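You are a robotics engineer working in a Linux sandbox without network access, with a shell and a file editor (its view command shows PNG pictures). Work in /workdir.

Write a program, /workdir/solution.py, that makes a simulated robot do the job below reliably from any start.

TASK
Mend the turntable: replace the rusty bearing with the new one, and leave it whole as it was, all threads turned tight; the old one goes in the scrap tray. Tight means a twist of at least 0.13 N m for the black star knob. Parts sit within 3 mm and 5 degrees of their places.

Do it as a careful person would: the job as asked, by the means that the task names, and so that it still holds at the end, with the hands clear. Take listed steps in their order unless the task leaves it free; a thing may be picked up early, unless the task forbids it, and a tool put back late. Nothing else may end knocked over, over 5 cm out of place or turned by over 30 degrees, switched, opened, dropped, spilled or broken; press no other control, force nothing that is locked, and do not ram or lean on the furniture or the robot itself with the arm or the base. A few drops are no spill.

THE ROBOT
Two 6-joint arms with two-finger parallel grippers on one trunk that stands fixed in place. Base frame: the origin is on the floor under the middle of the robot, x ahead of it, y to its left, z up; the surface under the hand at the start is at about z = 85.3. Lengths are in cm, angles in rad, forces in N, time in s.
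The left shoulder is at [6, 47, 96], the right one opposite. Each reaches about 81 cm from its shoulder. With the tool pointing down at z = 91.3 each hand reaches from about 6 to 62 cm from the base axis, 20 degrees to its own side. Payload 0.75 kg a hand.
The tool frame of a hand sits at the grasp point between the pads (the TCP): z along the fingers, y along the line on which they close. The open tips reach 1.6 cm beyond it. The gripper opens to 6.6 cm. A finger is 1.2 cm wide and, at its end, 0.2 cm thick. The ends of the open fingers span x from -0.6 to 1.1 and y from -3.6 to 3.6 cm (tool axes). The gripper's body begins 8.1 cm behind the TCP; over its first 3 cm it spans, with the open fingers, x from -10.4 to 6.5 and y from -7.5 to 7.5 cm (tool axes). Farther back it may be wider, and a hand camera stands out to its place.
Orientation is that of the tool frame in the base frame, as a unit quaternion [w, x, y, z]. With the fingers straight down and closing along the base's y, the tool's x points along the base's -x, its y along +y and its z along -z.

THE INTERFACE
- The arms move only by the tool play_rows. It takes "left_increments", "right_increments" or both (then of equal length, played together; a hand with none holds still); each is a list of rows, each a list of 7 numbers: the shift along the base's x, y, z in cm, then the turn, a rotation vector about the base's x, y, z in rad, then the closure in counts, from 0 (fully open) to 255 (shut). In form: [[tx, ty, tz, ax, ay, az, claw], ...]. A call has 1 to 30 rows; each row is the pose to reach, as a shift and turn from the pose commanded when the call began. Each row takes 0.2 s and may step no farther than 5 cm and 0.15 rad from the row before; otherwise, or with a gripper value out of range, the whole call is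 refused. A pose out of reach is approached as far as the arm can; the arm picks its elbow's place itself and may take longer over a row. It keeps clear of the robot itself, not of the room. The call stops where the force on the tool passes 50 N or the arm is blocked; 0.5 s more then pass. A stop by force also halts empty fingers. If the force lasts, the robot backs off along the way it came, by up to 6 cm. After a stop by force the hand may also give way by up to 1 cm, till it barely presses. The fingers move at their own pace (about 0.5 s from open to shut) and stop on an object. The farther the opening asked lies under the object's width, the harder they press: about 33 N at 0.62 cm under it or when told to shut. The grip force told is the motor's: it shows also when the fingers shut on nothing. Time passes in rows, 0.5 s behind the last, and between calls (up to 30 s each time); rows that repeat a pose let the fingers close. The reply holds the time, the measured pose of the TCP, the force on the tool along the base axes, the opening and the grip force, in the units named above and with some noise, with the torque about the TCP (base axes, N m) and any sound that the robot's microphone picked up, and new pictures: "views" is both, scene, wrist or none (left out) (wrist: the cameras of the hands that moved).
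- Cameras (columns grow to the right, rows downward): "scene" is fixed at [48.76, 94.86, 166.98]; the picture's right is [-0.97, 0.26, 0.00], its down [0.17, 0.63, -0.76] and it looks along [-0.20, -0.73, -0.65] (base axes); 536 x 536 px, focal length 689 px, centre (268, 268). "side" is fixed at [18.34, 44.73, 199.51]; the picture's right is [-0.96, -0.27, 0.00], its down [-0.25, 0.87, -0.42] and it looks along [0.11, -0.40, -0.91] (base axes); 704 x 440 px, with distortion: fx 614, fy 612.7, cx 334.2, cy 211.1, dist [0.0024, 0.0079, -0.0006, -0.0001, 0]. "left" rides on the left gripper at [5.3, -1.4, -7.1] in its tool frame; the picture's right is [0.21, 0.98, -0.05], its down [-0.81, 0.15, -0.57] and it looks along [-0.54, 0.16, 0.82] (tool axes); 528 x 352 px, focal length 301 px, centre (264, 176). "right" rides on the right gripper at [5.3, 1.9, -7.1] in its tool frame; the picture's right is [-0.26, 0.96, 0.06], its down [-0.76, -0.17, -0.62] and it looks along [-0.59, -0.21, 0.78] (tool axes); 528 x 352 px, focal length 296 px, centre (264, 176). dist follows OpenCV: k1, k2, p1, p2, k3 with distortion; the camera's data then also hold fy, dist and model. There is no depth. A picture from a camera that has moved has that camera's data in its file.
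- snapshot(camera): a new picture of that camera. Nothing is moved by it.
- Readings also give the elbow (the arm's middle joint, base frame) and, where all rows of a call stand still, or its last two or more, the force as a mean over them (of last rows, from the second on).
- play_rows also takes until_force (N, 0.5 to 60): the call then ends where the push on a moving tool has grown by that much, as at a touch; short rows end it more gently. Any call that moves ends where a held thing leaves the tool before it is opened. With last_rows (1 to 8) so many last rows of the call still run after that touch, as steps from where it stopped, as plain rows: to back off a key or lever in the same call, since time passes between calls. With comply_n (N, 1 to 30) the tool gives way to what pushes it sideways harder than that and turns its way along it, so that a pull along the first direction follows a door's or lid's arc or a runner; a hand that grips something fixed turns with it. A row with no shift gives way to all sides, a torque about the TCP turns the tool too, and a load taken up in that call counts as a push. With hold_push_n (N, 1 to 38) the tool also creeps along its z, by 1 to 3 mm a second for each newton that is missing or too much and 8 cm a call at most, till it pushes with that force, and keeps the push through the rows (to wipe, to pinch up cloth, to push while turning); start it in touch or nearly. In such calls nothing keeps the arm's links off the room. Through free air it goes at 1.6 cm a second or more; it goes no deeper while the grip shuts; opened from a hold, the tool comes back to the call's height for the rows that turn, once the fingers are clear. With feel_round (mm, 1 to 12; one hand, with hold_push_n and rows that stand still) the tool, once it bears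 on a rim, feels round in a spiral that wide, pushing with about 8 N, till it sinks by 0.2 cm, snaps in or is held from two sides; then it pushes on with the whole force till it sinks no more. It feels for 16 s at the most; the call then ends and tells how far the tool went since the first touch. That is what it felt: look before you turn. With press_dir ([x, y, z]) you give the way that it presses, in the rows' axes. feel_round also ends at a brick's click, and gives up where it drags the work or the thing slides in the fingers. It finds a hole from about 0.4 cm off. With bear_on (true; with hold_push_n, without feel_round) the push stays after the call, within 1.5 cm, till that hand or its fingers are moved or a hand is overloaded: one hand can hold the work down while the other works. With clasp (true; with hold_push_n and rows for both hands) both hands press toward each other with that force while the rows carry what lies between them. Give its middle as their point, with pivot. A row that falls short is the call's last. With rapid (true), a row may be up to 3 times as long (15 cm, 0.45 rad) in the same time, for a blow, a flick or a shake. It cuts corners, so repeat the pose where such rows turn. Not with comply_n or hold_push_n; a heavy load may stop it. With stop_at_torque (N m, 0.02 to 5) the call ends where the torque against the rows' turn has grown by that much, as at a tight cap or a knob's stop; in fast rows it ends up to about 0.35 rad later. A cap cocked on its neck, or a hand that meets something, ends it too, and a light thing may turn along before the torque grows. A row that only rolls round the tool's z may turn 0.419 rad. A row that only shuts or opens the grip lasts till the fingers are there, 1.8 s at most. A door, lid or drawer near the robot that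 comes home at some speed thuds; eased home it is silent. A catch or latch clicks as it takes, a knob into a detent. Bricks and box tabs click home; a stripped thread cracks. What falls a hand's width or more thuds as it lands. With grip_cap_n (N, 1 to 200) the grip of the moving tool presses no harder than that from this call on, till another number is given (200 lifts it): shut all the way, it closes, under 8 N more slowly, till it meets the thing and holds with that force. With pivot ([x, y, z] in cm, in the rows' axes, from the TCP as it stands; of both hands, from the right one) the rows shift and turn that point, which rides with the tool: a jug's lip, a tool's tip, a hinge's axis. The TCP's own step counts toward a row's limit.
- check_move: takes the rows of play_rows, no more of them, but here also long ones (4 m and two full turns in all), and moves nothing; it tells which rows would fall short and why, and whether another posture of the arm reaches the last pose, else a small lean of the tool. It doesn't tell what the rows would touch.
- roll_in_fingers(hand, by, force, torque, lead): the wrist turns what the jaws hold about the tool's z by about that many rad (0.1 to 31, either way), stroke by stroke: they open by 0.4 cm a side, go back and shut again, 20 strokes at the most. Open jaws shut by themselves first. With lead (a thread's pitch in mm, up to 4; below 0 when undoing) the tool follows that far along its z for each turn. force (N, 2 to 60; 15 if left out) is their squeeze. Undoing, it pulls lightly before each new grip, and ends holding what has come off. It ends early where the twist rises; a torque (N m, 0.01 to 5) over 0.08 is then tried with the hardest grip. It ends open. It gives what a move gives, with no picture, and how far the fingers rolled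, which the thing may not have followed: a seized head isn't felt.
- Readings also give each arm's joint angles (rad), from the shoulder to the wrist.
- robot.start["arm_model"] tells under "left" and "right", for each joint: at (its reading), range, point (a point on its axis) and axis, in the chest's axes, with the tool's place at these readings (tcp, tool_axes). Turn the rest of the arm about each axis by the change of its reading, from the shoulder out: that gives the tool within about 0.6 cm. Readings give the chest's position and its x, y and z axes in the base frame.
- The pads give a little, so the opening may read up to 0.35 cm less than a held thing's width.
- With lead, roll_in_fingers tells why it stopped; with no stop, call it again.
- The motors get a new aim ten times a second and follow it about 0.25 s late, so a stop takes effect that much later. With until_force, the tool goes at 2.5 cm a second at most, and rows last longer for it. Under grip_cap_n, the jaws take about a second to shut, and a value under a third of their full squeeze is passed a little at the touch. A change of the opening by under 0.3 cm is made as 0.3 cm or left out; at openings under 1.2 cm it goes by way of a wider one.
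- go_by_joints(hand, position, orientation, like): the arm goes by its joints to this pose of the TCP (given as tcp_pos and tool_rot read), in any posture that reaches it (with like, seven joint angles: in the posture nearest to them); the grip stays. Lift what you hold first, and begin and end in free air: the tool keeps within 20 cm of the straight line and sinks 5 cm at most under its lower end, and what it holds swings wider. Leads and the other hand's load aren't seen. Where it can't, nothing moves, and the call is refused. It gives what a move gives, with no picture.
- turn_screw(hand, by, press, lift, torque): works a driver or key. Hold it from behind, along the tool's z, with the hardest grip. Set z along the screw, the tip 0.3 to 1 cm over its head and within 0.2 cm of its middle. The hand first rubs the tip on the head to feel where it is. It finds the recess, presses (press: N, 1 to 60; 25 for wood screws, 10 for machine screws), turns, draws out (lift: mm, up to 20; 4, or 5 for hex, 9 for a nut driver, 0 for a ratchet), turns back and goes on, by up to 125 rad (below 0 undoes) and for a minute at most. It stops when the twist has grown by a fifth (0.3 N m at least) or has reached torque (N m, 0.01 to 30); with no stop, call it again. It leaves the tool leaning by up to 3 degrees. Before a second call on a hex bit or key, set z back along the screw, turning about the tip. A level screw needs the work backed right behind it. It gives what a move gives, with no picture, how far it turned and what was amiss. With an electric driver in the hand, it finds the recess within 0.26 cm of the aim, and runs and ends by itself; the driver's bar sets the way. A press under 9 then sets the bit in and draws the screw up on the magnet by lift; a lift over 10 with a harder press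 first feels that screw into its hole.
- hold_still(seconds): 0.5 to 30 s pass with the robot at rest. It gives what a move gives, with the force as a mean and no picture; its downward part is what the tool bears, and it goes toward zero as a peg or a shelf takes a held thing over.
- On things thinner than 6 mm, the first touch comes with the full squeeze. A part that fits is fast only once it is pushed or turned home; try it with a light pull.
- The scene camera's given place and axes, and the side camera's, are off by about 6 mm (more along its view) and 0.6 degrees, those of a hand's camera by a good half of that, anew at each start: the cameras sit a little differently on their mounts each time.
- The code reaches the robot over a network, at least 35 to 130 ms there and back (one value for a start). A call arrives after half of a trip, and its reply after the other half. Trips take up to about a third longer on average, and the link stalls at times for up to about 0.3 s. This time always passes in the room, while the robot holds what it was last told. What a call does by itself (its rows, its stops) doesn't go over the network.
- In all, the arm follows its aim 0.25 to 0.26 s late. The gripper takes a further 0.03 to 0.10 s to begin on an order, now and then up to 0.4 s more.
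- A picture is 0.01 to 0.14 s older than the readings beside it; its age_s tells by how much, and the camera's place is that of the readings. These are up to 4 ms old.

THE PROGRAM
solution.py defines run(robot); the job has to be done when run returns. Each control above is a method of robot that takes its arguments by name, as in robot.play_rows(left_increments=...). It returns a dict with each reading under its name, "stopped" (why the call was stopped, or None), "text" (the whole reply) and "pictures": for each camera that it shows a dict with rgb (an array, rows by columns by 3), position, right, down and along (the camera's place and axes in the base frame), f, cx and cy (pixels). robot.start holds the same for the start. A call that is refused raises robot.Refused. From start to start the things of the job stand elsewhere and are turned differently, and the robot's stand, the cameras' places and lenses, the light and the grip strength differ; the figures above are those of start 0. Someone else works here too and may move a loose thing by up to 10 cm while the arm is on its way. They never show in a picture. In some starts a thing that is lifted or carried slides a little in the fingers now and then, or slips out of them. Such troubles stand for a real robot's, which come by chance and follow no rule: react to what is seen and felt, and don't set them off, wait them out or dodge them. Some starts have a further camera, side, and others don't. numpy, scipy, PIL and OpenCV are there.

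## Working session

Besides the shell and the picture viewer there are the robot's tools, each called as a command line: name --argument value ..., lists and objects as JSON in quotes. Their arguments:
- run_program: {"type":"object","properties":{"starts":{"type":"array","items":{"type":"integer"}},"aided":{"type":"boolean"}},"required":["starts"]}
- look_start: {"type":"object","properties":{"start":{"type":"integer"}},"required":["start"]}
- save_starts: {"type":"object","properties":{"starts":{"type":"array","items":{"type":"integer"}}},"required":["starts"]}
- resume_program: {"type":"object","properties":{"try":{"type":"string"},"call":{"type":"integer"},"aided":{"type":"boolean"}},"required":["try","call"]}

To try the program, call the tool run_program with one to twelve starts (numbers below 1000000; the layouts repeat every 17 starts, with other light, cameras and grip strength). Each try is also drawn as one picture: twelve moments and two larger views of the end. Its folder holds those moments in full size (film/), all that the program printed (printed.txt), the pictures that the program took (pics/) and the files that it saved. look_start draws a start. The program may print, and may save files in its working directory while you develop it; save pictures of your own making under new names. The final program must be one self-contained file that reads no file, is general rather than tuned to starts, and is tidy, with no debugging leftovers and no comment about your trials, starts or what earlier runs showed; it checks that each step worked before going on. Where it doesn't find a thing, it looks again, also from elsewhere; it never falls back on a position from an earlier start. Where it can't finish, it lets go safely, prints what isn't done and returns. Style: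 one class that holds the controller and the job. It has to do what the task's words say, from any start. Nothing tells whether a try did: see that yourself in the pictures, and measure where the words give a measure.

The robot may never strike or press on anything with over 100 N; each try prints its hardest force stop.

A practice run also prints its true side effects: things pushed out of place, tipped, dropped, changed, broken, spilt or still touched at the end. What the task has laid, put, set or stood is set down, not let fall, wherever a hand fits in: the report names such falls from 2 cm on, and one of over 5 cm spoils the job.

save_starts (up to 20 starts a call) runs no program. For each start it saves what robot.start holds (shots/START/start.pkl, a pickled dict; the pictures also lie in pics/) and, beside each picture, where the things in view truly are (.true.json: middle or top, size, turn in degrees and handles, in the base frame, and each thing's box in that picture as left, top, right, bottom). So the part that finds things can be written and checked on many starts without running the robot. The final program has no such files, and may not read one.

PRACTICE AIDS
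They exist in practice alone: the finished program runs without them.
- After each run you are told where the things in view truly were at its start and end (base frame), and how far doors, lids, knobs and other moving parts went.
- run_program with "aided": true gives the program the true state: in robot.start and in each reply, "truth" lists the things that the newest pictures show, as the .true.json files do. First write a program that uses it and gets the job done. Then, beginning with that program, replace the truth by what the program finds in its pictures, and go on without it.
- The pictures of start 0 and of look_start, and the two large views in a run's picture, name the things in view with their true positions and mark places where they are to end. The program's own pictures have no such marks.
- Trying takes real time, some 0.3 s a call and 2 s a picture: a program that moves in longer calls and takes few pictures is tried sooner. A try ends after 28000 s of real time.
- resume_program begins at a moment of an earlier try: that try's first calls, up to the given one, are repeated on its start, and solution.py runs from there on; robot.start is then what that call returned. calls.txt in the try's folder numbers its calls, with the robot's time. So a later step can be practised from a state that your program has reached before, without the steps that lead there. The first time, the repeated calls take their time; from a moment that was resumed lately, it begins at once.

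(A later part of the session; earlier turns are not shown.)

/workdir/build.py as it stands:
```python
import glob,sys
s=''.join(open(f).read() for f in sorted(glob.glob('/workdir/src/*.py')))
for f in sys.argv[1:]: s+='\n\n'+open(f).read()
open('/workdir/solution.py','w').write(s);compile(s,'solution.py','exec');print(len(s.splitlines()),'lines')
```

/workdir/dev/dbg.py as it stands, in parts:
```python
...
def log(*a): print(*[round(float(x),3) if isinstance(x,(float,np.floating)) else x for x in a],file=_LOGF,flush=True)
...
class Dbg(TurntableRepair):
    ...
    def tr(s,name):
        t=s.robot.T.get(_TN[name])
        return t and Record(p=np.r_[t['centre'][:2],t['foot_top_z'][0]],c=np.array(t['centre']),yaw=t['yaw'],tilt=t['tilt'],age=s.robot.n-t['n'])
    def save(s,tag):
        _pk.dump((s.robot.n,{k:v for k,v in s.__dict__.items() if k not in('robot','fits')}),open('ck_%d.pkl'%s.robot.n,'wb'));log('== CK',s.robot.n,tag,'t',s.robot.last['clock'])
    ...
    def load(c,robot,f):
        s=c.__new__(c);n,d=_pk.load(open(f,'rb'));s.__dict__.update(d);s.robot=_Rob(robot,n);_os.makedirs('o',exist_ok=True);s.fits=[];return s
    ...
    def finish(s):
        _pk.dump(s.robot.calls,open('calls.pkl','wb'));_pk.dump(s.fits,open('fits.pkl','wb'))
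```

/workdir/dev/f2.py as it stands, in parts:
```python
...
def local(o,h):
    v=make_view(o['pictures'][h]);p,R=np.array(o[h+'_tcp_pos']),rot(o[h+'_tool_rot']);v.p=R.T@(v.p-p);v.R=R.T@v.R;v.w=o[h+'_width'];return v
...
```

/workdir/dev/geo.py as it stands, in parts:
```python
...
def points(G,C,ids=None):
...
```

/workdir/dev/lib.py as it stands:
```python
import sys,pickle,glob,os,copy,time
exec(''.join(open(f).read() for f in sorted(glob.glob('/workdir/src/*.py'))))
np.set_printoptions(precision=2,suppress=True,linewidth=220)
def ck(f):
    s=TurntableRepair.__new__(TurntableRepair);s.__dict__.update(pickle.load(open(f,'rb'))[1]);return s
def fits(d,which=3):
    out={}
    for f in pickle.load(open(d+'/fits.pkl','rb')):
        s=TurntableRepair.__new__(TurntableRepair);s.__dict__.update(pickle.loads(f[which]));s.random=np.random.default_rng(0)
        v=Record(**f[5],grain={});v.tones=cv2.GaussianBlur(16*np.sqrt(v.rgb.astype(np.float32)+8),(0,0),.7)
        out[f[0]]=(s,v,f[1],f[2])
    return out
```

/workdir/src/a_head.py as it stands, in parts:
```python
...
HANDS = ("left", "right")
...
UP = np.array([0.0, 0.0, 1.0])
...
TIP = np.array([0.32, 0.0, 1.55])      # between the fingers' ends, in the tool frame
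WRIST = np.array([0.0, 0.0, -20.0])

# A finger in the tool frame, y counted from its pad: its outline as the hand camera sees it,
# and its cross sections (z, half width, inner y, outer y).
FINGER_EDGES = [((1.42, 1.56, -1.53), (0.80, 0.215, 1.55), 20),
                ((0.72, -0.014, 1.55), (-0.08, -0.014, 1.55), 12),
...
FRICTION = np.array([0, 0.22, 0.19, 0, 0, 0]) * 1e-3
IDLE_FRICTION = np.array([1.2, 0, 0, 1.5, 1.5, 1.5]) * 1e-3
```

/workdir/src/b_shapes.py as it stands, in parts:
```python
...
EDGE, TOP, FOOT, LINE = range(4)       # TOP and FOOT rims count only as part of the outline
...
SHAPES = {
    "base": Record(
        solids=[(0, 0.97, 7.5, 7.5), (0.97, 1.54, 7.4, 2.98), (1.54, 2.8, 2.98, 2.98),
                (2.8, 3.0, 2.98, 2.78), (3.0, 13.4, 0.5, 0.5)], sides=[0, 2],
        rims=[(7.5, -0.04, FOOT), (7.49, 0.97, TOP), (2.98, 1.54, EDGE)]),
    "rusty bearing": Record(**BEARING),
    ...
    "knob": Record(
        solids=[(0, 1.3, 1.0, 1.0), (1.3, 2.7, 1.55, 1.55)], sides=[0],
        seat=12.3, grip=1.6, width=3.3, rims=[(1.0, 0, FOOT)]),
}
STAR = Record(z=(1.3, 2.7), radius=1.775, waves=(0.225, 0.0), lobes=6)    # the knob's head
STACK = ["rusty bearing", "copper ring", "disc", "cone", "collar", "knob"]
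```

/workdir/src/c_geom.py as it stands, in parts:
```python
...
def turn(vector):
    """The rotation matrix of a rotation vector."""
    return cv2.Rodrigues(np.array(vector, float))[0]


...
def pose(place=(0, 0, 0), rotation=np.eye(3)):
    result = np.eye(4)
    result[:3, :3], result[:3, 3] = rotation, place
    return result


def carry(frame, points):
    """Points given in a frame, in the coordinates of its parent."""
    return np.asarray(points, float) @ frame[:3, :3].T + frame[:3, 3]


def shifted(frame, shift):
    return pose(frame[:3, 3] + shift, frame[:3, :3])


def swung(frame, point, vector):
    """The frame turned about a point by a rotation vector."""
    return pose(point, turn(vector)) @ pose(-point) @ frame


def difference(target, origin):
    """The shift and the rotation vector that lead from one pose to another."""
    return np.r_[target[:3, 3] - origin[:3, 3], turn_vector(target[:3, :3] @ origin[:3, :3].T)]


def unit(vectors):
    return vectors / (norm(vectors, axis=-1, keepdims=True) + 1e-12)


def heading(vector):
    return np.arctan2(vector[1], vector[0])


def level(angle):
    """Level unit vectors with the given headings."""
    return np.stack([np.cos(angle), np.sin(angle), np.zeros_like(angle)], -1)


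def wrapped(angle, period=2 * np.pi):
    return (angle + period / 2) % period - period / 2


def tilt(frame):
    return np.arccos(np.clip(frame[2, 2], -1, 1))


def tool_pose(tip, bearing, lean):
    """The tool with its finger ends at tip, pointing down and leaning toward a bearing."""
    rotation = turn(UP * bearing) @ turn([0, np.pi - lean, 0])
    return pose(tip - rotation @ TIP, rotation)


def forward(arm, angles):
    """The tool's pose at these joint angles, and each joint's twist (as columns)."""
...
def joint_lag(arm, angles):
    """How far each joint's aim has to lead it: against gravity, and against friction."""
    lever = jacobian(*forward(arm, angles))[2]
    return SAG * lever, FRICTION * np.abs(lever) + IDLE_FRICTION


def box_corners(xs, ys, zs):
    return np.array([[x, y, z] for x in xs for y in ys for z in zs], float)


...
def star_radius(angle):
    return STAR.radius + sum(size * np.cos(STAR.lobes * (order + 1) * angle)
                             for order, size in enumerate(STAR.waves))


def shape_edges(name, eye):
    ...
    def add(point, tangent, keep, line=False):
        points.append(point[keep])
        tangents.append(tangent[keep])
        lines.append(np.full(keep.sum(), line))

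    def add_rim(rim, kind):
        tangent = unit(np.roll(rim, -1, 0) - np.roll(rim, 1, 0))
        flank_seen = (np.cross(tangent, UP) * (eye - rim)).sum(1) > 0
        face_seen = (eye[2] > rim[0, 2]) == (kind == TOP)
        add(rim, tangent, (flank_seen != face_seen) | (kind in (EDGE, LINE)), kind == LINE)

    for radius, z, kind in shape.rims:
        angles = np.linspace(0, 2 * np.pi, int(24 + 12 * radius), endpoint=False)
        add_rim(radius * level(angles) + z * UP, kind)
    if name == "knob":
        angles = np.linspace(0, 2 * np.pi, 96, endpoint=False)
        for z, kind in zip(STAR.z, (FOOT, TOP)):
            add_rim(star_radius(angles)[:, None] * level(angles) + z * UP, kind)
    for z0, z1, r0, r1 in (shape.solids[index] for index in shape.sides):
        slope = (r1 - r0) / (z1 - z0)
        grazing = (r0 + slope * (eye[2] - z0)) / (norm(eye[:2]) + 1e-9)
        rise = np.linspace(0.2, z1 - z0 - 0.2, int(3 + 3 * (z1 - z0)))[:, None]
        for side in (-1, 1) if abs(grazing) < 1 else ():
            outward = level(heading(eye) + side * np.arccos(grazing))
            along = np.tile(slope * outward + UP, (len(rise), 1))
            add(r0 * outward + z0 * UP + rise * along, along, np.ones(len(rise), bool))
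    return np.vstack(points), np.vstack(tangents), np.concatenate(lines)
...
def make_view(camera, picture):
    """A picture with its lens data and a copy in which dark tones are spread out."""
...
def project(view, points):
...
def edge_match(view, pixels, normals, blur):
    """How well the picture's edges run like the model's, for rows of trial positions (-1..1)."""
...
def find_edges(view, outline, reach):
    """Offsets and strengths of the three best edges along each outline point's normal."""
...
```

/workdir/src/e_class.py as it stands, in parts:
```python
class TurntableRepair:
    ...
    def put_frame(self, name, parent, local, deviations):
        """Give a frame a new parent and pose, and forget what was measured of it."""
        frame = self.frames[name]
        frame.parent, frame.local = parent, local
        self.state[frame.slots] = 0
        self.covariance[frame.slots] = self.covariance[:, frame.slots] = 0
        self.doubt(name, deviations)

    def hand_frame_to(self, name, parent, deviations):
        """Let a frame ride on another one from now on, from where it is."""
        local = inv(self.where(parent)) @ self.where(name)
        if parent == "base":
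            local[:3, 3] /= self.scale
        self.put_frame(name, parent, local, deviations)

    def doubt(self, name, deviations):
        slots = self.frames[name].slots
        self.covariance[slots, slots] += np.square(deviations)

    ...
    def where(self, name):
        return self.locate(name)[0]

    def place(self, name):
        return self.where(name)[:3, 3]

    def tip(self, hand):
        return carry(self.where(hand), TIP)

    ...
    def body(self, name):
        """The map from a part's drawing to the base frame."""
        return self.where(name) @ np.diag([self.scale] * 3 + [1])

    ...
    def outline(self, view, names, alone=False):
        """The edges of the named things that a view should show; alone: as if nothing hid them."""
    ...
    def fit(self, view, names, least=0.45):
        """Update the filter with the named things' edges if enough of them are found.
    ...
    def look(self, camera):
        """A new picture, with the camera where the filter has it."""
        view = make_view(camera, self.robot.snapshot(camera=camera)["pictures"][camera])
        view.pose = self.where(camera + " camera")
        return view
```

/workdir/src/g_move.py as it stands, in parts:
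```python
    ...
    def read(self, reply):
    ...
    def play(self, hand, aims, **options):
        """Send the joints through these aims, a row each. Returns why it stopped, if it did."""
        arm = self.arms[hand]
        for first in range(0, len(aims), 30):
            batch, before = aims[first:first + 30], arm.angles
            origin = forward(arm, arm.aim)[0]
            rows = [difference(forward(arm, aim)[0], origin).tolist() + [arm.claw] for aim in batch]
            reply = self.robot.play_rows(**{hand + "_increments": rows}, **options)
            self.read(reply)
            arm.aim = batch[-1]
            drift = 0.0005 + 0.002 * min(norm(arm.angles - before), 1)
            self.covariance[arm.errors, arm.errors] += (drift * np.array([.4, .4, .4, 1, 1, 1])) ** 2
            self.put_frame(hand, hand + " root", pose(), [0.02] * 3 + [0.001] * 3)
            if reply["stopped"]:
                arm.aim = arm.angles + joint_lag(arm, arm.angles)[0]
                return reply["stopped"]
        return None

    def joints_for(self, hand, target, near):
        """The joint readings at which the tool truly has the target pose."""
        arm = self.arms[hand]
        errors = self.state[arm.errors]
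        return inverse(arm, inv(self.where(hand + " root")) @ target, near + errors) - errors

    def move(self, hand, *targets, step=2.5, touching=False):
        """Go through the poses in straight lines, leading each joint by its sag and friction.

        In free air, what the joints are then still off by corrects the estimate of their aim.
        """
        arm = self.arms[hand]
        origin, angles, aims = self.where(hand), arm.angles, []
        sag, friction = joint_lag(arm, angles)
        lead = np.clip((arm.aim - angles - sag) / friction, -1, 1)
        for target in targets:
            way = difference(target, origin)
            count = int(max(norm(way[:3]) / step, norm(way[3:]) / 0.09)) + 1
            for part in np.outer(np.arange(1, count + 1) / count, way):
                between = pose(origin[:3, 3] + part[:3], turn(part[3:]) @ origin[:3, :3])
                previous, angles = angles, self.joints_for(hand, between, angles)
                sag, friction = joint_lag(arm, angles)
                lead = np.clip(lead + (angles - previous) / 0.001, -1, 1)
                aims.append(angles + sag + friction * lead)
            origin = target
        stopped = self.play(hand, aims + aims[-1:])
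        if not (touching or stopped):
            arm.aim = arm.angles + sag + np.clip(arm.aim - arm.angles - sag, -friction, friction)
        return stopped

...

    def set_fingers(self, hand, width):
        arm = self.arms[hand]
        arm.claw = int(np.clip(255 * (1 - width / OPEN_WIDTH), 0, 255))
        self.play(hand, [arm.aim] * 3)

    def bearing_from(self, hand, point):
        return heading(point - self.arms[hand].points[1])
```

```bash
cd /workdir && cat > dev/a6.py <<'E'
exec(open('/workdir/dev/lib.py').read())
from scipy.optimize import least_squares
F=fits('runs/006_start7');C={c[0]:c for c in pickle.load(open('runs/006_start7/calls.pkl','rb'))}
import re
call={int(m[1]):int(m[2]) for m in re.finditer(r'fit (\d+) @(\d+)',open('runs/006_start7/dbg.txt').read())}
s0=ck('runs/006_start7/ck_12.pkl')
ims=[]
for i in (17,18,20,21,25,30,35):
    s,v,names,r=F[i];s.state=s0.state.copy();v.pose=s.where(v.camera+' camera')
    t=C[call[i]][3]['truth'];t=[x for x in (t['things'] if isinstance(t,dict) else t) if 'knob' in x['name']][0]
    print(i,v.camera,names,t)
    c=project(v,s.place('base')+UP*13.6).astype(int)
    im=cv2.getRectSubPix(v.rgb,(200,200) if v.camera=='left' and i>17 else (100,100),(float(c[0]),float(c[1])))
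    ims.append(cv2.resize((255*(im/255.)**.5).astype(np.uint8)[...,::-1],(500,500),interpolation=cv2.INTER_CUBIC))
cv2.imwrite('v/a.png',np.vstack([np.hstack(ims[:3]),np.hstack(ims[3:6])]))
E
python3 dev/a6.py | cut -c1-300
```

```text
17 left ['knob'] {'name': 'black star knob', 'centre': [45.4, 13.5, 98.8], 'size': [4.0, 3.5, 2.7], 'yaw': 147.0, 'tilt': 0, 'foot_top_z': [97.4, 100.1]}
18 left ['knob'] {'name': 'black star knob', 'centre': [45.4, 13.5, 98.8], 'size': [4.0, 3.5, 2.7], 'yaw': 147.0, 'tilt': 0, 'foot_top_z': [97.4, 100.1]}
20 right ['knob'] {'name': 'black star knob', 'centre': [45.4, 13.5, 98.8], 'size': [4.0, 3.5, 2.7], 'yaw': 147.0, 'tilt': 0, 'foot_top_z': [97.4, 100.1]}
21 left ['knob'] {'name': 'black star knob', 'centre': [45.4, 13.5, 98.8], 'size': [4.0, 3.5, 2.7], 'yaw': -104.0, 'tilt': 0, 'foot_top_z': [97.5, 100.2]}
25 right ['knob'] {'name': 'black star knob', 'centre': [45.4, 13.5, 98.9], 'size': [4.0, 3.5, 2.7], 'yaw': 138.0, 'tilt': 0, 'foot_top_z': [97.5, 100.3]}
30 right ['knob'] {'name': 'black star knob', 'centre': [45.5, 13.5, 99.0], 'size': [4.0, 3.5, 2.7], 'yaw': 137.0, 'tilt': 0, 'foot_top_z': [97.7, 100.4]}
35 right ['knob'] {'name': 'black star knob', 'centre': [45.5, 13.5, 99.2], 'size': [4.0, 3.5, 2.7], 'yaw': 136.0, 'tilt': 0, 'foot_top_z': [97.8, 100.5]}
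```

View /workdir/v/a.png

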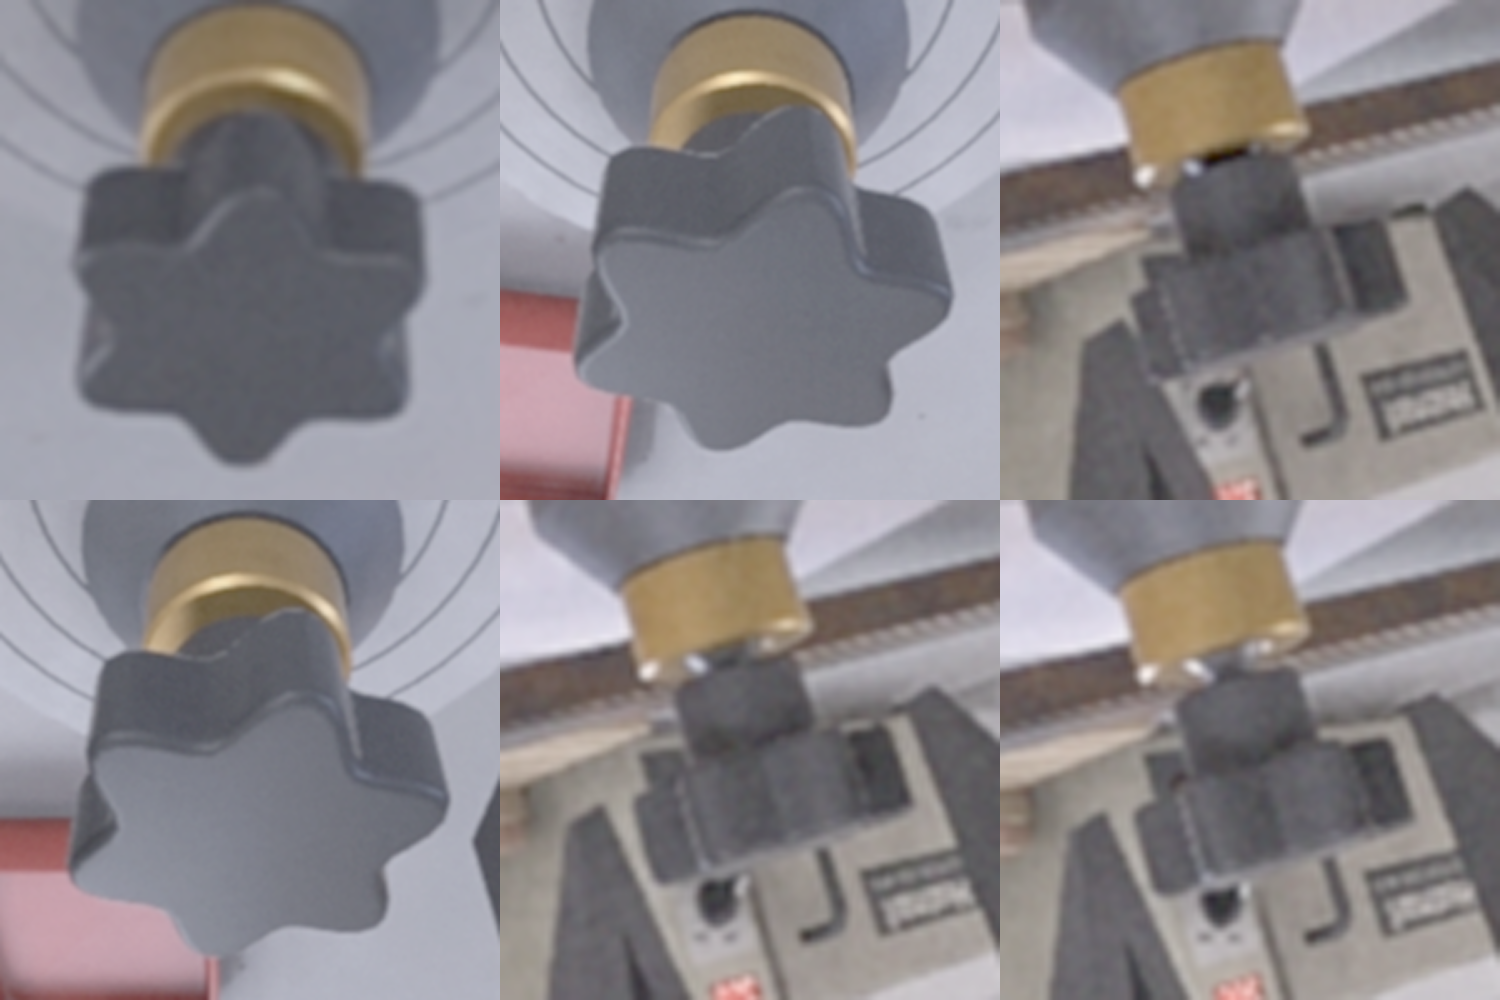

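```bash
cd /workdir && cat >> dev/lib.py <<'E'
def escore(s,v,names,sig=1.0):
    o=s.outline(v,names)
    if len(o.points)<5: return 0
    off,st=find_edges(v,o,4)
    return (np.exp(-off**2/2/sig**2)*np.minimum(st/8,1)).max(1).mean()
def over(s,v,names,k=3,size=None,c=None):
    im=cv2.resize((255*(v.rgb/255.)**.7).astype(np.uint8)[...,::-1],None,fx=k,fy=k,interpolation=cv2.INTER_CUBIC)
    P=s.outline(v,names).pixels
    for u in P: cv2.circle(im,tuple(np.round(((u+.5)*k-.5)*8).astype(int).tolist()),9,(0,255,0),-1,cv2.LINE_AA,3)
    if size:
        c=(P.mean(0) if c is None else c)*k;im=cv2.getRectSubPix(im,(size,size),(float(c[0]),float(c[1])))
    return im
def mont(ims,cols,f='/workdir/v/a.png'):
    ims=list(ims);h=max(i.shape[0] for i in ims);w=max(i.shape[1] for i in ims)
    ims=[np.pad(i,((0,h-i.shape[0]),(0,w-i.shape[1]),(0,0))) for i in ims];ims+=[ims[0]*0]*(-len(ims)%cols)
    cv2.imwrite(f,np.vstack([np.hstack(ims[i:i+cols]) for i in range(0,len(ims),cols)]))
E
cat > dev/a6.py <<'E'
exec(open('/workdir/dev/lib.py').read())
from scipy.optimize import minimize
F=fits('runs/006_start7');s0=ck('runs/006_start7/ck_12.pkl')
D=[(17,147,0),(18,147,0),(20,147,0),(21,-104,109),(22,18,231),(23,138,351),(25,138,351),(26,-102,471)]
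for i,_,_ in D:
    s,v,names,r=F[i];s.state=s0.state.copy();s.covariance=s0.covariance.copy();s.doubt(v.camera,[.03]*3+[.002]*3);print(s.fit(v,s.known[:-1]),end=' ')
def setp(p):
    STAR.z=(p[0],p[1]);STAR.radius=p[2];STAR.waves=(p[3],p[4]);K=SHAPES['knob']
    K.solids=[(p[6],p[0],p[5],p[5]),(p[0],p[1],p[2]-p[3],p[2]-p[3])];K.rims=[(p[5],p[6],FOOT)]
    for i,yaw,t in D: F[i][0].put_frame('knob','base',pose(UP*(12.44+t/360*.125),turn(UP*np.radians(yaw))),[0]*6)
def cost(p,sig):
    setp(p);return -np.mean([escore(F[i][0],F[i][1],['knob'],sig) for i,_,_ in D])
p=np.array([1.2,2.65,1.75,.25,0,.95,0.03])
for sig in (1.5,.7):
    p=minimize(cost,p,args=(sig,),method='Nelder-Mead',options=dict(initial_simplex=p+np.vstack([np.zeros(7),.06*np.eye(7)]),maxfev=300)).x;print(np.round(p,3).tolist(),cost(p,sig))
mont([over(F[i][0],F[i][1],['knob'],3 if i in(18,21,22) else 5,520) for i in (17,18,20,21,22,25)],3)
E
time python3 dev/a6.py | cut -c1-300
```

```text
0.8891454965357968 0.8426395939086294 0.8901098901098901 0.8860103626943006 0.8810810810810811 0.8531073446327684 0.8770642201834863 0.8764044943820225 [1.333, 2.563, 1.679, 0.275, -0.001, 0.992, 0.034] -0.846391408653687
[1.328, 2.581, 1.662, 0.271, 0.011, 0.962, -0.038] -0.6929402703417271
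real	0m22.168s
user	0m23.408s
sys	0m0.218s
```

View /workdir/v/a.png

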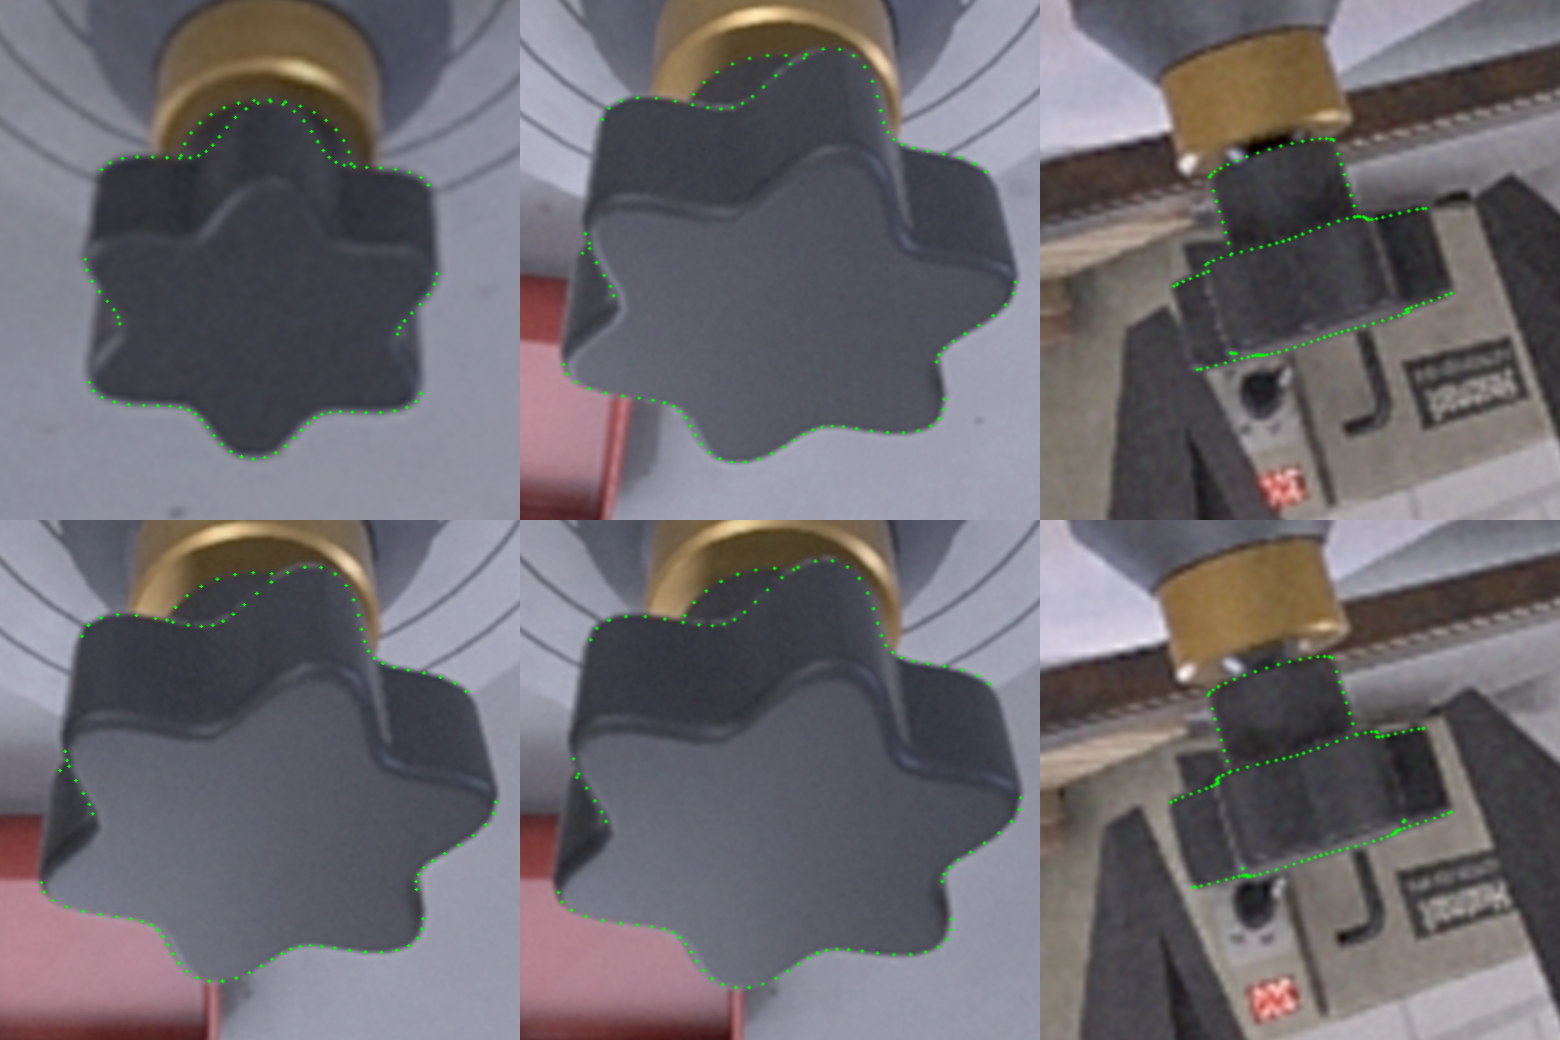

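```bash
cd /workdir && python3 - <<'E'
import re
def sub(f,a,b):
    s=open(f).read();assert s.count(a)==1,(f,a,s.count(a));open(f,'w').write(s.replace(a,b))
sub('src/b_shapes.py','''        solids=[(0, 1.3, 1.0, 1.0), (1.3, 2.7, 1.55, 1.55)], sides=[0],
        seat=12.3, grip=1.6, width=3.3, rims=[(1.0, 0, FOOT)]),''','''        solids=[(0, 1.33, 0.97, 0.97), (1.33, 2.59, 1.4, 1.4)], sides=[0],
        seat=12.3, grip=1.45, width=3.4, rims=[(0.97, 0, FOOT)]),''')
sub('src/b_shapes.py','z=(1.3, 2.7), radius=1.775, waves=(0.225, 0.0), lobes=6)','z=(1.33, 2.59), radius=1.67, wave=0.275, lobes=6)')
sub('src/c_geom.py','''    return STAR.radius + sum(size * np.cos(STAR.lobes * (order + 1) * angle)
                             for order, size in enumerate(STAR.waves))''','''    return STAR.radius + STAR.wave * np.cos(STAR.lobes * angle)''')
sub('src/c_geom.py','''kind == LINE)

    for radius''','''kind == LINE)
        return flank_seen

    for radius''')
sub('src/c_geom.py','''        for z, kind in zip(STAR.z, (FOOT, TOP)):
            add_rim(star_radius(angles)[:, None] * level(angles) + z * UP, kind)
''','''        star = star_radius(angles)[:, None] * level(angles)
        add_rim(star + STAR.z[0] * UP, FOOT)
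        seen = add_rim(star + STAR.z[1] * UP, TOP)
        grazed = (seen != np.roll(seen, 1)) & (star_radius(angles) > STAR.radius)
        for z in np.linspace(*STAR.z, 8)[1:-1]:
            add((star + np.roll(star, 1, 0)) / 2 + z * UP, np.tile(UP, (len(star), 1)), grazed)
''')
sub('src/a_head.py','''WRIST = np.array([0.0, 0.0, -20.0])
''','''WRIST = np.array([0.0, 0.0, -20.0])
REACH = 57.5                           # of the wrist from the shoulder, for good control
LEAN = 0.62                            # keeps the gripper's body off the spindle's end
TRAVEL_HEIGHT = 18.0                   # of the finger ends, clear of the whole turntable
''')
open('src/b_shapes.py','a').write('''SPINDLE_END = 13.4
THREAD_START = 13.1                    # where the knob's foot rests before it is turned
PITCH = 0.125
''')
s=open('src/g_move.py').read()
s=s[:s.index('    def move(')]+'''    def move(self, hand, *targets, step=2.5, swing=0.09, touching=False, **options):
        """Go through the poses in straight lines, leading each joint by its sag and friction.

        In free air, what the joints are then still off by corrects the estimate of their aim.
        """
        arm = self.arms[hand]
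        origin, angles, aims = self.where(hand), arm.angles, []
        sag, friction = joint_lag(arm, angles)
        lead = np.clip((arm.aim - angles - sag) / friction, -1, 1)
        for target in targets:
            way, corner = difference(target, origin), angles
            count = int(max(norm(way[:3]) / step, norm(way[3:]) / swing)) + 1
            for part in np.outer(np.arange(1, count + 1) / count, way):
                between = pose(origin[:3, 3] + part[:3], turn(part[3:]) @ origin[:3, :3])
                previous, angles = angles, self.joints_for(hand, between, angles)
                sag, friction = joint_lag(arm, angles)
                lead = np.clip(lead + (angles - previous) / 0.001, -1, 1)
                aims.append(angles + sag + friction * lead)
            origin = target
        stopped = self.play(hand, aims + aims[-1:], **options)
        if not (touching or stopped):
            stuck = np.clip(arm.aim - arm.angles - sag, -friction, friction)
            sliding = np.abs(angles - corner) > 0.005
            arm.aim = arm.angles + sag + np.where(sliding, friction * lead, stuck)
        return stopped

    def settle(self, hand, target, tolerance, run_up):
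        """Come in along the same short run-up until the finger ends stop near enough."""
        for _ in range(5):
            self.move(hand, shifted(target, run_up), target, step=0.5)
            miss = carry(target, TIP) - self.tip(hand)
            if norm(miss * [1, 1, 0.4]) < tolerance:
                break

    def travel(self, hand, target):
        """Go up, across and down to a pose."""
        ends = self.where(hand), target
        rises = [max(self.on_axis(TRAVEL_HEIGHT)[2] - carry(end, TIP)[2], 0) for end in ends]
        self.move(hand, *(shifted(end, UP * rise) for end, rise in zip(ends, rises)), target)

'''+s[s.index('    def set_fingers('):]
s=s.replace('drift = 0.0005 + 0.002 * min','drift = 0.0001 + 0.001 * min').replace('[0.02] * 3 + [0.001] * 3','[0.03] * 3 + [0.0015] * 3')
s+='''
    def on_axis(self, z):
        """The point of the spindle's axis at a height of the drawing."""
        return carry(self.body("base"), z * UP)

    def stretch(self, hand, target):
        return norm(carry(target, WRIST) - self.arms[hand].points[1])
'''
open('src/g_move.py','w').write(s)
sub('src/a_head.py','[1.2, 0, 0, 1.5, 1.5, 1.5]','[2.2, 0, 0, 2.0, 2.0, 2.0]')
E
cat > dev/sub.py <<'E'
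def sub(f,a,b):
    f='/workdir/'+f;s=open(f).read();assert s.count(a)==1,(f,a,s.count(a));open(f,'w').write(s.replace(a,b))
def redef(f,name,new):
    import re
    f='/workdir/'+f;s=open(f).read();m=re.search(r'^( *)def %s\(.*?(?=^\1(def |# ----|@|class )|^ {0,3}\S|\Z)'%name,s,re.S|re.M)
    old=m.group(0);tail=old[len(old.rstrip('\n')):]
    open(f,'w').write(s.replace(old,new.strip('\n')+tail if new else ''))
E
cat > dev/x3.py <<'E'
def see_stack(s,cam):
    names=[n for n in s.known if n=='base' or s.frames[n].parent=='base']
    v=s.look(cam);s.fit(v,names);return v
def carry_pose(s,hand,name,place,bearing):
    tool,part=s.where(hand),s.where(name)
    rotation=turn(unit(np.cross(part[:3,2],UP))*tilt(part))@tool[:3,:3]
    rotation=turn(UP*(bearing+np.pi/2-heading(rotation[:,1])))@rotation
    return pose(place-rotation@(inv(tool)@part)[:3,3],rotation)
def job(s):
    st=s.robot.start
    s.put_frame('base','bench',pose(s.tr('base').p*[1,1,0]+[.7,-.5,0]),[1.5,1.5,0,0,0,0])
    for n in STACK: s.put_frame(n,'base',pose(UP*SHAPES[n].seat),[.01,.01,0,0,0,0])
    s.known=['base']+STACK;R=s.known[:-1]
    for c in s.fixed_cameras: s.fit(make_view(c,st['pictures'][c]),R)
    for h in HANDS: s.fit(make_view(h,st['pictures'][h]),[h])
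    for h,V in (('left',[(17,25,0,0)]),('right',[(22,20,.3,0),(18,13,.7,0)]),('left',[(11,19,0,-.7),(12,12,.5,0),(7,20,0.1,0)])):
        for b,z,l,a in V:
            k=s.place('base');az=s.bearing_from(h,k)+a
            s.move(h,tool_pose(k-level(az)*b+UP*z,az,l));v=s.look(h);s.fit(v,[h]);s.fit(v,R)
    best=[]
    for a in np.arange(0,60,5):
        s.put_frame('knob','base',pose(UP*12.4,turn(UP*np.radians(a))),[.02,.02,.15,0,0,.1]);o=s.outline(v,['knob'])
        best.append((edge_match(v,o.pixels[None],o.normals,1.5).mean(),a))
    s.put_frame('knob','base',pose(UP*12.4,turn(UP*np.radians(max(best)[1]))),[.02,.02,.15,0,0,.1]);s.fit(v,['knob'],.2)
    s.save('cal');h='left';az=s.bearing_from(h,s.place('base'))
    for lean in np.arange(.1,.7,.05):
        if s.stretch(h,tool_pose(s.on_axis(15),az+np.pi/3,lean))<REACH: break
    log('lean',lean);s.knob_lean=lean
    for i in range(30):
        K=s.where('knob');yaw=heading(K[:3,0]);log('yaw',np.degrees(yaw)%60,s.tr('knob').yaw%60)
        a0=az-1.1+(yaw-(az-1.1))%(np.pi/3) if i==0 else az-1.047+wrapped(yaw-(az-1.047),np.pi/3)
        g=K[:3,3]+UP*1.45*s.scale;T=tool_pose(g,a0,lean)
        if i==0: s.move(h,shifted(T,UP*3))
        s.move(h,T,swing=.13);log('arrive',s.tip(h)-g);n=s.robot.n
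        if norm(s.tip(h)-g)>.15: s.settle(h,T,.1,UP*.8+.3*level(az+1.57));log('settle',s.robot.n-n,s.tip(h)-g)
        s.set_fingers(h,0);log('grip',s.arms[h].width,s.tip(h)-g)
        d=az+1.047-a0
        E=shifted(swung(T,g,UP*d),UP*.04)
        s.move(h,E,touching=True);log('turned',np.degrees(d),s.arms[h].width,s.arms[h].twist,s.tip(h)-g,s.tr('knob').p,s.tr('base').p,s.tr('base').yaw)
        z=(inv(s.body('base'))@s.where('knob'))[2,3]
        s.put_frame('knob','base',pose(UP*(z+.04),turn(UP*(a0+d))),[.02,.02,.08,0,0,.05])
        if z>12.85:
            z0=s.tip(h)[2];s.move(h,shifted(s.where(h),UP*.5),touching=True);log('pull',s.tip(h)[2]-z0,s.tr('knob').p,s.tr('base').p)
            if s.tip(h)[2]-z0>.25: break
            s.move(h,E,touching=True)
        s.set_fingers(h,5.6)
        if i%3==0: s.doubt('base',[.05,.05,0,0,0,0]);see_stack(s,h)
    s.frames['knob'].local[2,3]+=s.tip(h)[2]-z0
    s.save('free')
    k=s.place('base');nb=s.tr('new bearing').p;spots=[]
    for name in STACK[::-1]:
        r=SHAPES[name].solids[0][2]+1
        c=[k+[dx,dy,0] for dy in np.arange(17,50,1.) for dx in (-5,0,5,8)]
        c=[p for p in c if all(norm((p-q)[:2])>r+rq+2.5 for q,rq in spots+[(nb,3)]) and p[0]-r>k[0]-10][0];spots.append((c,r))
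        if name!='knob':
            g=s.place(name)+UP*SHAPES[name].grip*s.scale;T=tool_pose(g,az,LEAN)
            s.travel(h,shifted(T,UP*3));s.doubt('base',[.1,.1,0,0,0,0]);see_stack(s,h);see_stack(s,'right')
            g=s.place(name)+UP*SHAPES[name].grip*s.scale;T=tool_pose(g,az,LEAN)
            s.move(h,T);log('arrive',s.tip(h)-g);n=s.robot.n
            s.settle(h,T,.05,UP*.8+.3*level(az+1.57));log('settle',s.robot.n-n,s.tip(h)-g)
            s.set_fingers(h,0);log('grip',name,s.arms[h].width,s.tip(h)-g)
        s.hand_frame_to(name,h,[.1,.05,.1,.01,.03,.01])
        while s.place(name)[2]<s.on_axis(14)[2]:
            z=(inv(s.body('base'))@s.where(name))[2,3]+2.5
            s.move(h,carry_pose(s,h,name,s.on_axis(z),heading(s.where(h)[:3,1])-np.pi/2),step=.8,touching=True);log('lift',s.place(name)-s.on_axis(z),s.tr(name).p,s.tr(name).tilt,s.tr('base').p,s.tr('base').tilt)
        s.doubt('base',[.1,.1,0,0,0,0])
        for cam in HANDS: s.fit(see_stack(s,cam),[name],.3)
        b=s.bearing_from(h,c)
        s.travel(h,carry_pose(s,h,name,c+UP*1.5,b));log('over',s.place(name)-c)
        s.move(h,carry_pose(s,h,name,c-UP*.3,b),step=.5,touching=True);log('down',s.place(name)-c,s.tr(name).p)
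        s.hand_frame_to(name,'bench',[0]*6);P=s.frames[name].local
        s.put_frame(name,'bench',pose(P[:3,3]*[1,1,0],turn(UP*heading(P[:3,0]))),[.2,.2,.01,0,0,.05]);s.set_fingers(h,6.6)
        s.move(h,shifted(s.where(h),UP*3.5),shifted(s.where(h),UP*9-8*level(b)));s.fit(s.look(h),[name],.3)
        s.move(h,tool_pose(c-level(b)*2+UP*9,b,0));s.fit(s.look(h),[name],.3)
        s.save('parked '+name)
    s.travel(h,tool_pose(k-level(az)*6+UP*13,az,.62));s.doubt('base',[.1,.1,0,0,0,0]);see_stack(s,h);see_stack(s,'right')
    s.move(h,tool_pose(s.on_axis(13),az,.9));see_stack(s,h)
    s.move(h,tool_pose(s.on_axis(16),az,.1));see_stack(s,h)
    s.save('bare')
E
python3 build.py dev/dbg.py dev/x3.py
```

```text
809 lines
```

run_program --starts '[0]' --aided true

```text
start 0: the program crashed; ended at 0 s after 0 calls; force stops 0; side effects: none; picture: runs/008_start0/film.png
truly, at the start (base frame, cm): turntable base middle [45.3, 7.0, 92.3], turned -89.0 degrees; new bearing middle [42.5, 28.9, 86.1], turned -52.0 degrees; aluminium turntable disc middle [45.3, 7.0, 92.9], turned -89.0 degrees; centring cone middle [45.3, 7.0, 95.4], turned -89.0 degrees; brass collar middle [45.3, 7.0, 97.3], turned -89.0 degrees; black star knob middle [45.3, 7.0, 99.7], turned 1.0 degrees; scrap top [41.7, -21.0, 85.6], turned -91.0 degrees; scrap tray middle [41.7, -21.0, 86.6], turned -91.0 degrees
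truly, at the end (base frame, cm): turntable base middle [45.3, 7.0, 92.3], turned -89.0 degrees; new bearing middle [42.5, 28.9, 86.1], turned -52.0 degrees; aluminium turntable disc middle [45.3, 7.0, 92.9], turned -89.0 degrees; centring cone middle [45.3, 7.0, 95.4], turned -89.0 degrees; brass collar middle [45.3, 7.0, 97.3], turned -89.0 degrees; black star knob middle [45.3, 7.0, 99.7], turned 1.0 degrees; scrap top [41.7, -21.0, 85.6], turned -91.0 degrees; scrap tray middle [41.7, -21.0, 86.6], turned -91.0 degrees
Traceback (most recent call last):
  File "solution.py", line 683, in run
    TurntableRepair(robot).run()
    ^^^^^^^^^^^^^^^^^^^^^^^^^^
AttributeError: 'TurntableRepair' object has no attribute 'run'
```

```bash
cd /workdir; d=$(ls -d runs/* | tail -1) && sed -n '16,$p' $d/dbg.txt | grep -v '^yaw' | cut -c1-150
```

```text
(no output)
```

```bash
cd /workdir && cat >> dev/dbg.py <<'E'
CK=None
def job(s): s.run()
def run(robot):
    s=Dbg.load(robot,'/workdir/runs/'+CK+'.pkl') if CK else Dbg(robot)
    try: job(s)
    except Exception: print(_tb.format_exc())
    s.finish()
E
python3 build.py dev/dbg.py dev/x3.py
```

```text
816 lines
```

run_program --starts '[0]' --aided true

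```text
start 0: the program ran to its end; ended at 31 s after 19 calls; force stops 0; side effects: the hand isn't clear of tt knob; picture: runs/009_start0/film.png
truly, at the start (base frame, cm): turntable base middle [45.3, 7.0, 92.3], turned -89.0 degrees; new bearing middle [42.5, 28.9, 86.1], turned -52.0 degrees; aluminium turntable disc middle [45.3, 7.0, 92.9], turned -89.0 degrees; centring cone middle [45.3, 7.0, 95.4], turned -89.0 degrees; brass collar middle [45.3, 7.0, 97.3], turned -89.0 degrees; black star knob middle [45.3, 7.0, 99.7], turned 1.0 degrees; scrap top [41.7, -21.0, 85.6], turned -91.0 degrees; scrap tray middle [41.7, -21.0, 86.6], turned -91.0 degrees
truly, at the end (base frame, cm): turntable base middle [45.3, 7.0, 92.3], turned -89.0 degrees; new bearing middle [42.5, 28.9, 86.1], turned -52.0 degrees; aluminium turntable disc middle [45.3, 7.0, 92.9], turned -89.0 degrees; centring cone middle [45.3, 7.0, 95.4], turned -89.0 degrees; brass collar middle [45.3, 7.0, 97.3], turned -89.0 degrees; black star knob middle [45.3, 7.0, 99.8], turned 74.0 degrees; rusty bearing middle [45.3, 7.0, 89.2], turned -89.0 degrees; scrap top [41.7, -21.0, 85.6], turned -91.0 degrees; scrap tray middle [41.7, -21.0, 86.6], turned -91.0 degrees; pen cap middle [71.9, 17.2, 89.6], turned 88.0 degrees; second bench drawer middle [46.0, -17.6, 71.3], slid to 0.0 (shut 0.0, open 36.0); fineliner pen middle [77.1, 17.8, 89.4], turned 87.0 degrees; first bench drawer middle [44.9, 31.8, 71.3], slid to 0.0 (shut 0.0, open 36.0); part-used welding rod middle [77.3, 28.3, 85.5], turned -166.0 degrees; pine drawing board middle [83.7, 3.1, 86.9], turned -89.0 degrees; aluminium clipboard middle [84.2, 3.1, 89.3], turned -89.0 degrees
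truly, parts that move: first bench drawer slides from 0 (shut) to 360 (open) mm: 0 at the start, 0 to 0 on the way, 0 at the end; second bench drawer slides from 0 (shut) to 360 (open) mm: 0 at the start, 0 to 0 on the way, 0 at the end
Traceback (most recent call last):
  File "solution.py", line 733, in run
    try: job(s)
         ~~~^^^
  File "solution.py", line 771, in job
    s.move(h,T,swing=.13);log('arrive',s.tip(h)-g);n=s.robot.n
    ~~~~~~^^^^^^^^^^^^^^^
  File "solution.py", line 645, in move
    stopped = self.play(hand, aims + aims[-1:], **options)
  File "solution.py", line 609, in play
    reply = self.robot.play_rows(**{hand + "_increments": rows}, **options)
  File "solution.py", line 699, in f
    o=getattr(s._r,name)(**k);s.n+=1;s.note(o)
Refused: row 1 steps farther than a row can; nothing moved
```

```bash
cd /workdir; d=$(ls -d runs/* | tail -1) && sed -n '16,$p' $d/dbg.txt | grep -v '^yaw' | cut -c1-150
```

```text
 fit 16 @12 left stack 0.924 [45.35  6.46 96.57] d [ 0.04 -0.03 -0.02] tilt 0.0 T [45.3  7.  96.6] 0 age 0
 fit 17 @12 left knob 0.942 [45.35  6.46 98.34] d [ 0.   -0.    0.09] tilt 0.0 T [45.3  7.  98.3] 0 age 0
== CK 12 cal t 19.2
lean 0.5
arrive [ 0.02 -0.01 -0.04]
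grip 3.51 [ 0.01  0.   -0.12]
turned 73.349 3.51 -0.2 [ 0.01  0.   -0.05] [45.3  7.  98.4] [45.3  7.  85.3] -89.0
 fit 18 @18 left stack 0.902 [45.36  6.43 98.43] d [ 0.01 -0.03  0.05] tilt 0.0 T [45.3  7.  98.4] 0 age 0
```

```bash
cd /workdir && python3 - <<'E'
exec(open('dev/sub.py').read())
sub('src/g_move.py','''        arm = self.arms[hand]
        for first in range(0, len(aims), 30):
''','''        arm = self.arms[hand]
        aims = within_row_limits(arm, aims)
        for first in range(0, len(aims), 30):
''')
sub('src/c_geom.py','''def box_corners(''','''def within_row_limits(arm, aims):
    """The joint aims, with more put in wherever one row can't make the step."""
    result = []
    for before, after in zip([arm.aim] + aims, aims):
        way = difference(forward(arm, after)[0], forward(arm, before)[0])
        count = int(max(norm(way[:3]) / 4.0, norm(way[3:]) / 0.135)) + 1
        result += list(np.linspace(before, after, count + 1)[1:])
    return result


def box_corners(''')
E
python3 build.py dev/dbg.py dev/x3.py
```

```text
827 lines
```

run_program --starts '[0]' --aided true

```text
start 0: the program ran to its end; ended at 742 s after 416 calls; force stops 0; side effects: none; picture: runs/010_start0/film.png
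truly, at the start (base frame, cm): turntable base middle [45.3, 7.0, 92.3], turned -89.0 degrees; new bearing middle [42.5, 28.9, 86.1], turned -52.0 degrees; aluminium turntable disc middle [45.3, 7.0, 92.9], turned -89.0 degrees; centring cone middle [45.3, 7.0, 95.4], turned -89.0 degrees; brass collar middle [45.3, 7.0, 97.3], turned -89.0 degrees; black star knob middle [45.3, 7.0, 99.7], turned 1.0 degrees; scrap top [41.7, -21.0, 85.6], turned -91.0 degrees; scrap tray middle [41.7, -21.0, 86.6], turned -91.0 degrees
truly, at the end (base frame, cm): turntable base middle [44.4, 7.5, 92.3], turned -83.0 degrees; new bearing middle [42.5, 28.9, 86.1], turned -52.0 degrees; copper earth ring middle [40.2, 45.9, 86.0], turned -45.0 degrees; aluminium turntable disc middle [53.0, 49.0, 86.6], turned -42.0 degrees; centring cone middle [45.2, 38.0, 86.4], turned -56.0 degrees; brass collar middle [50.2, 31.0, 86.0], turned -63.0 degrees; black star knob middle [50.3, 23.9, 86.7], turned 153.0 degrees; rusty bearing middle [40.1, 55.9, 86.1], turned -30.0 degrees; scrap top [41.7, -21.0, 85.6], turned -91.0 degrees; scrap tray middle [41.7, -21.0, 86.6], turned -91.0 degrees; pen cap middle [71.9, 17.2, 89.6], turned 88.0 degrees; second bench drawer middle [46.0, -17.6, 71.3], slid to 0.0 (shut 0.0, open 36.0); fineliner pen middle [77.1, 17.8, 89.4], turned 87.0 degrees; first bench drawer middle [44.9, 31.8, 71.3], slid to 0.0 (shut 0.0, open 36.0); pine drawing board middle [83.7, 3.1, 86.9], turned -89.0 degrees; aluminium clipboard middle [84.2, 3.1, 89.3], turned -89.0 degrees
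truly, parts that move: first bench drawer slides from 0 (shut) to 360 (open) mm: 0 at the start, 0 to 0 on the way, 0 at the end; second bench drawer slides from 0 (shut) to 360 (open) mm: 0 at the start, 0 to 0 on the way, 0 at the end
```

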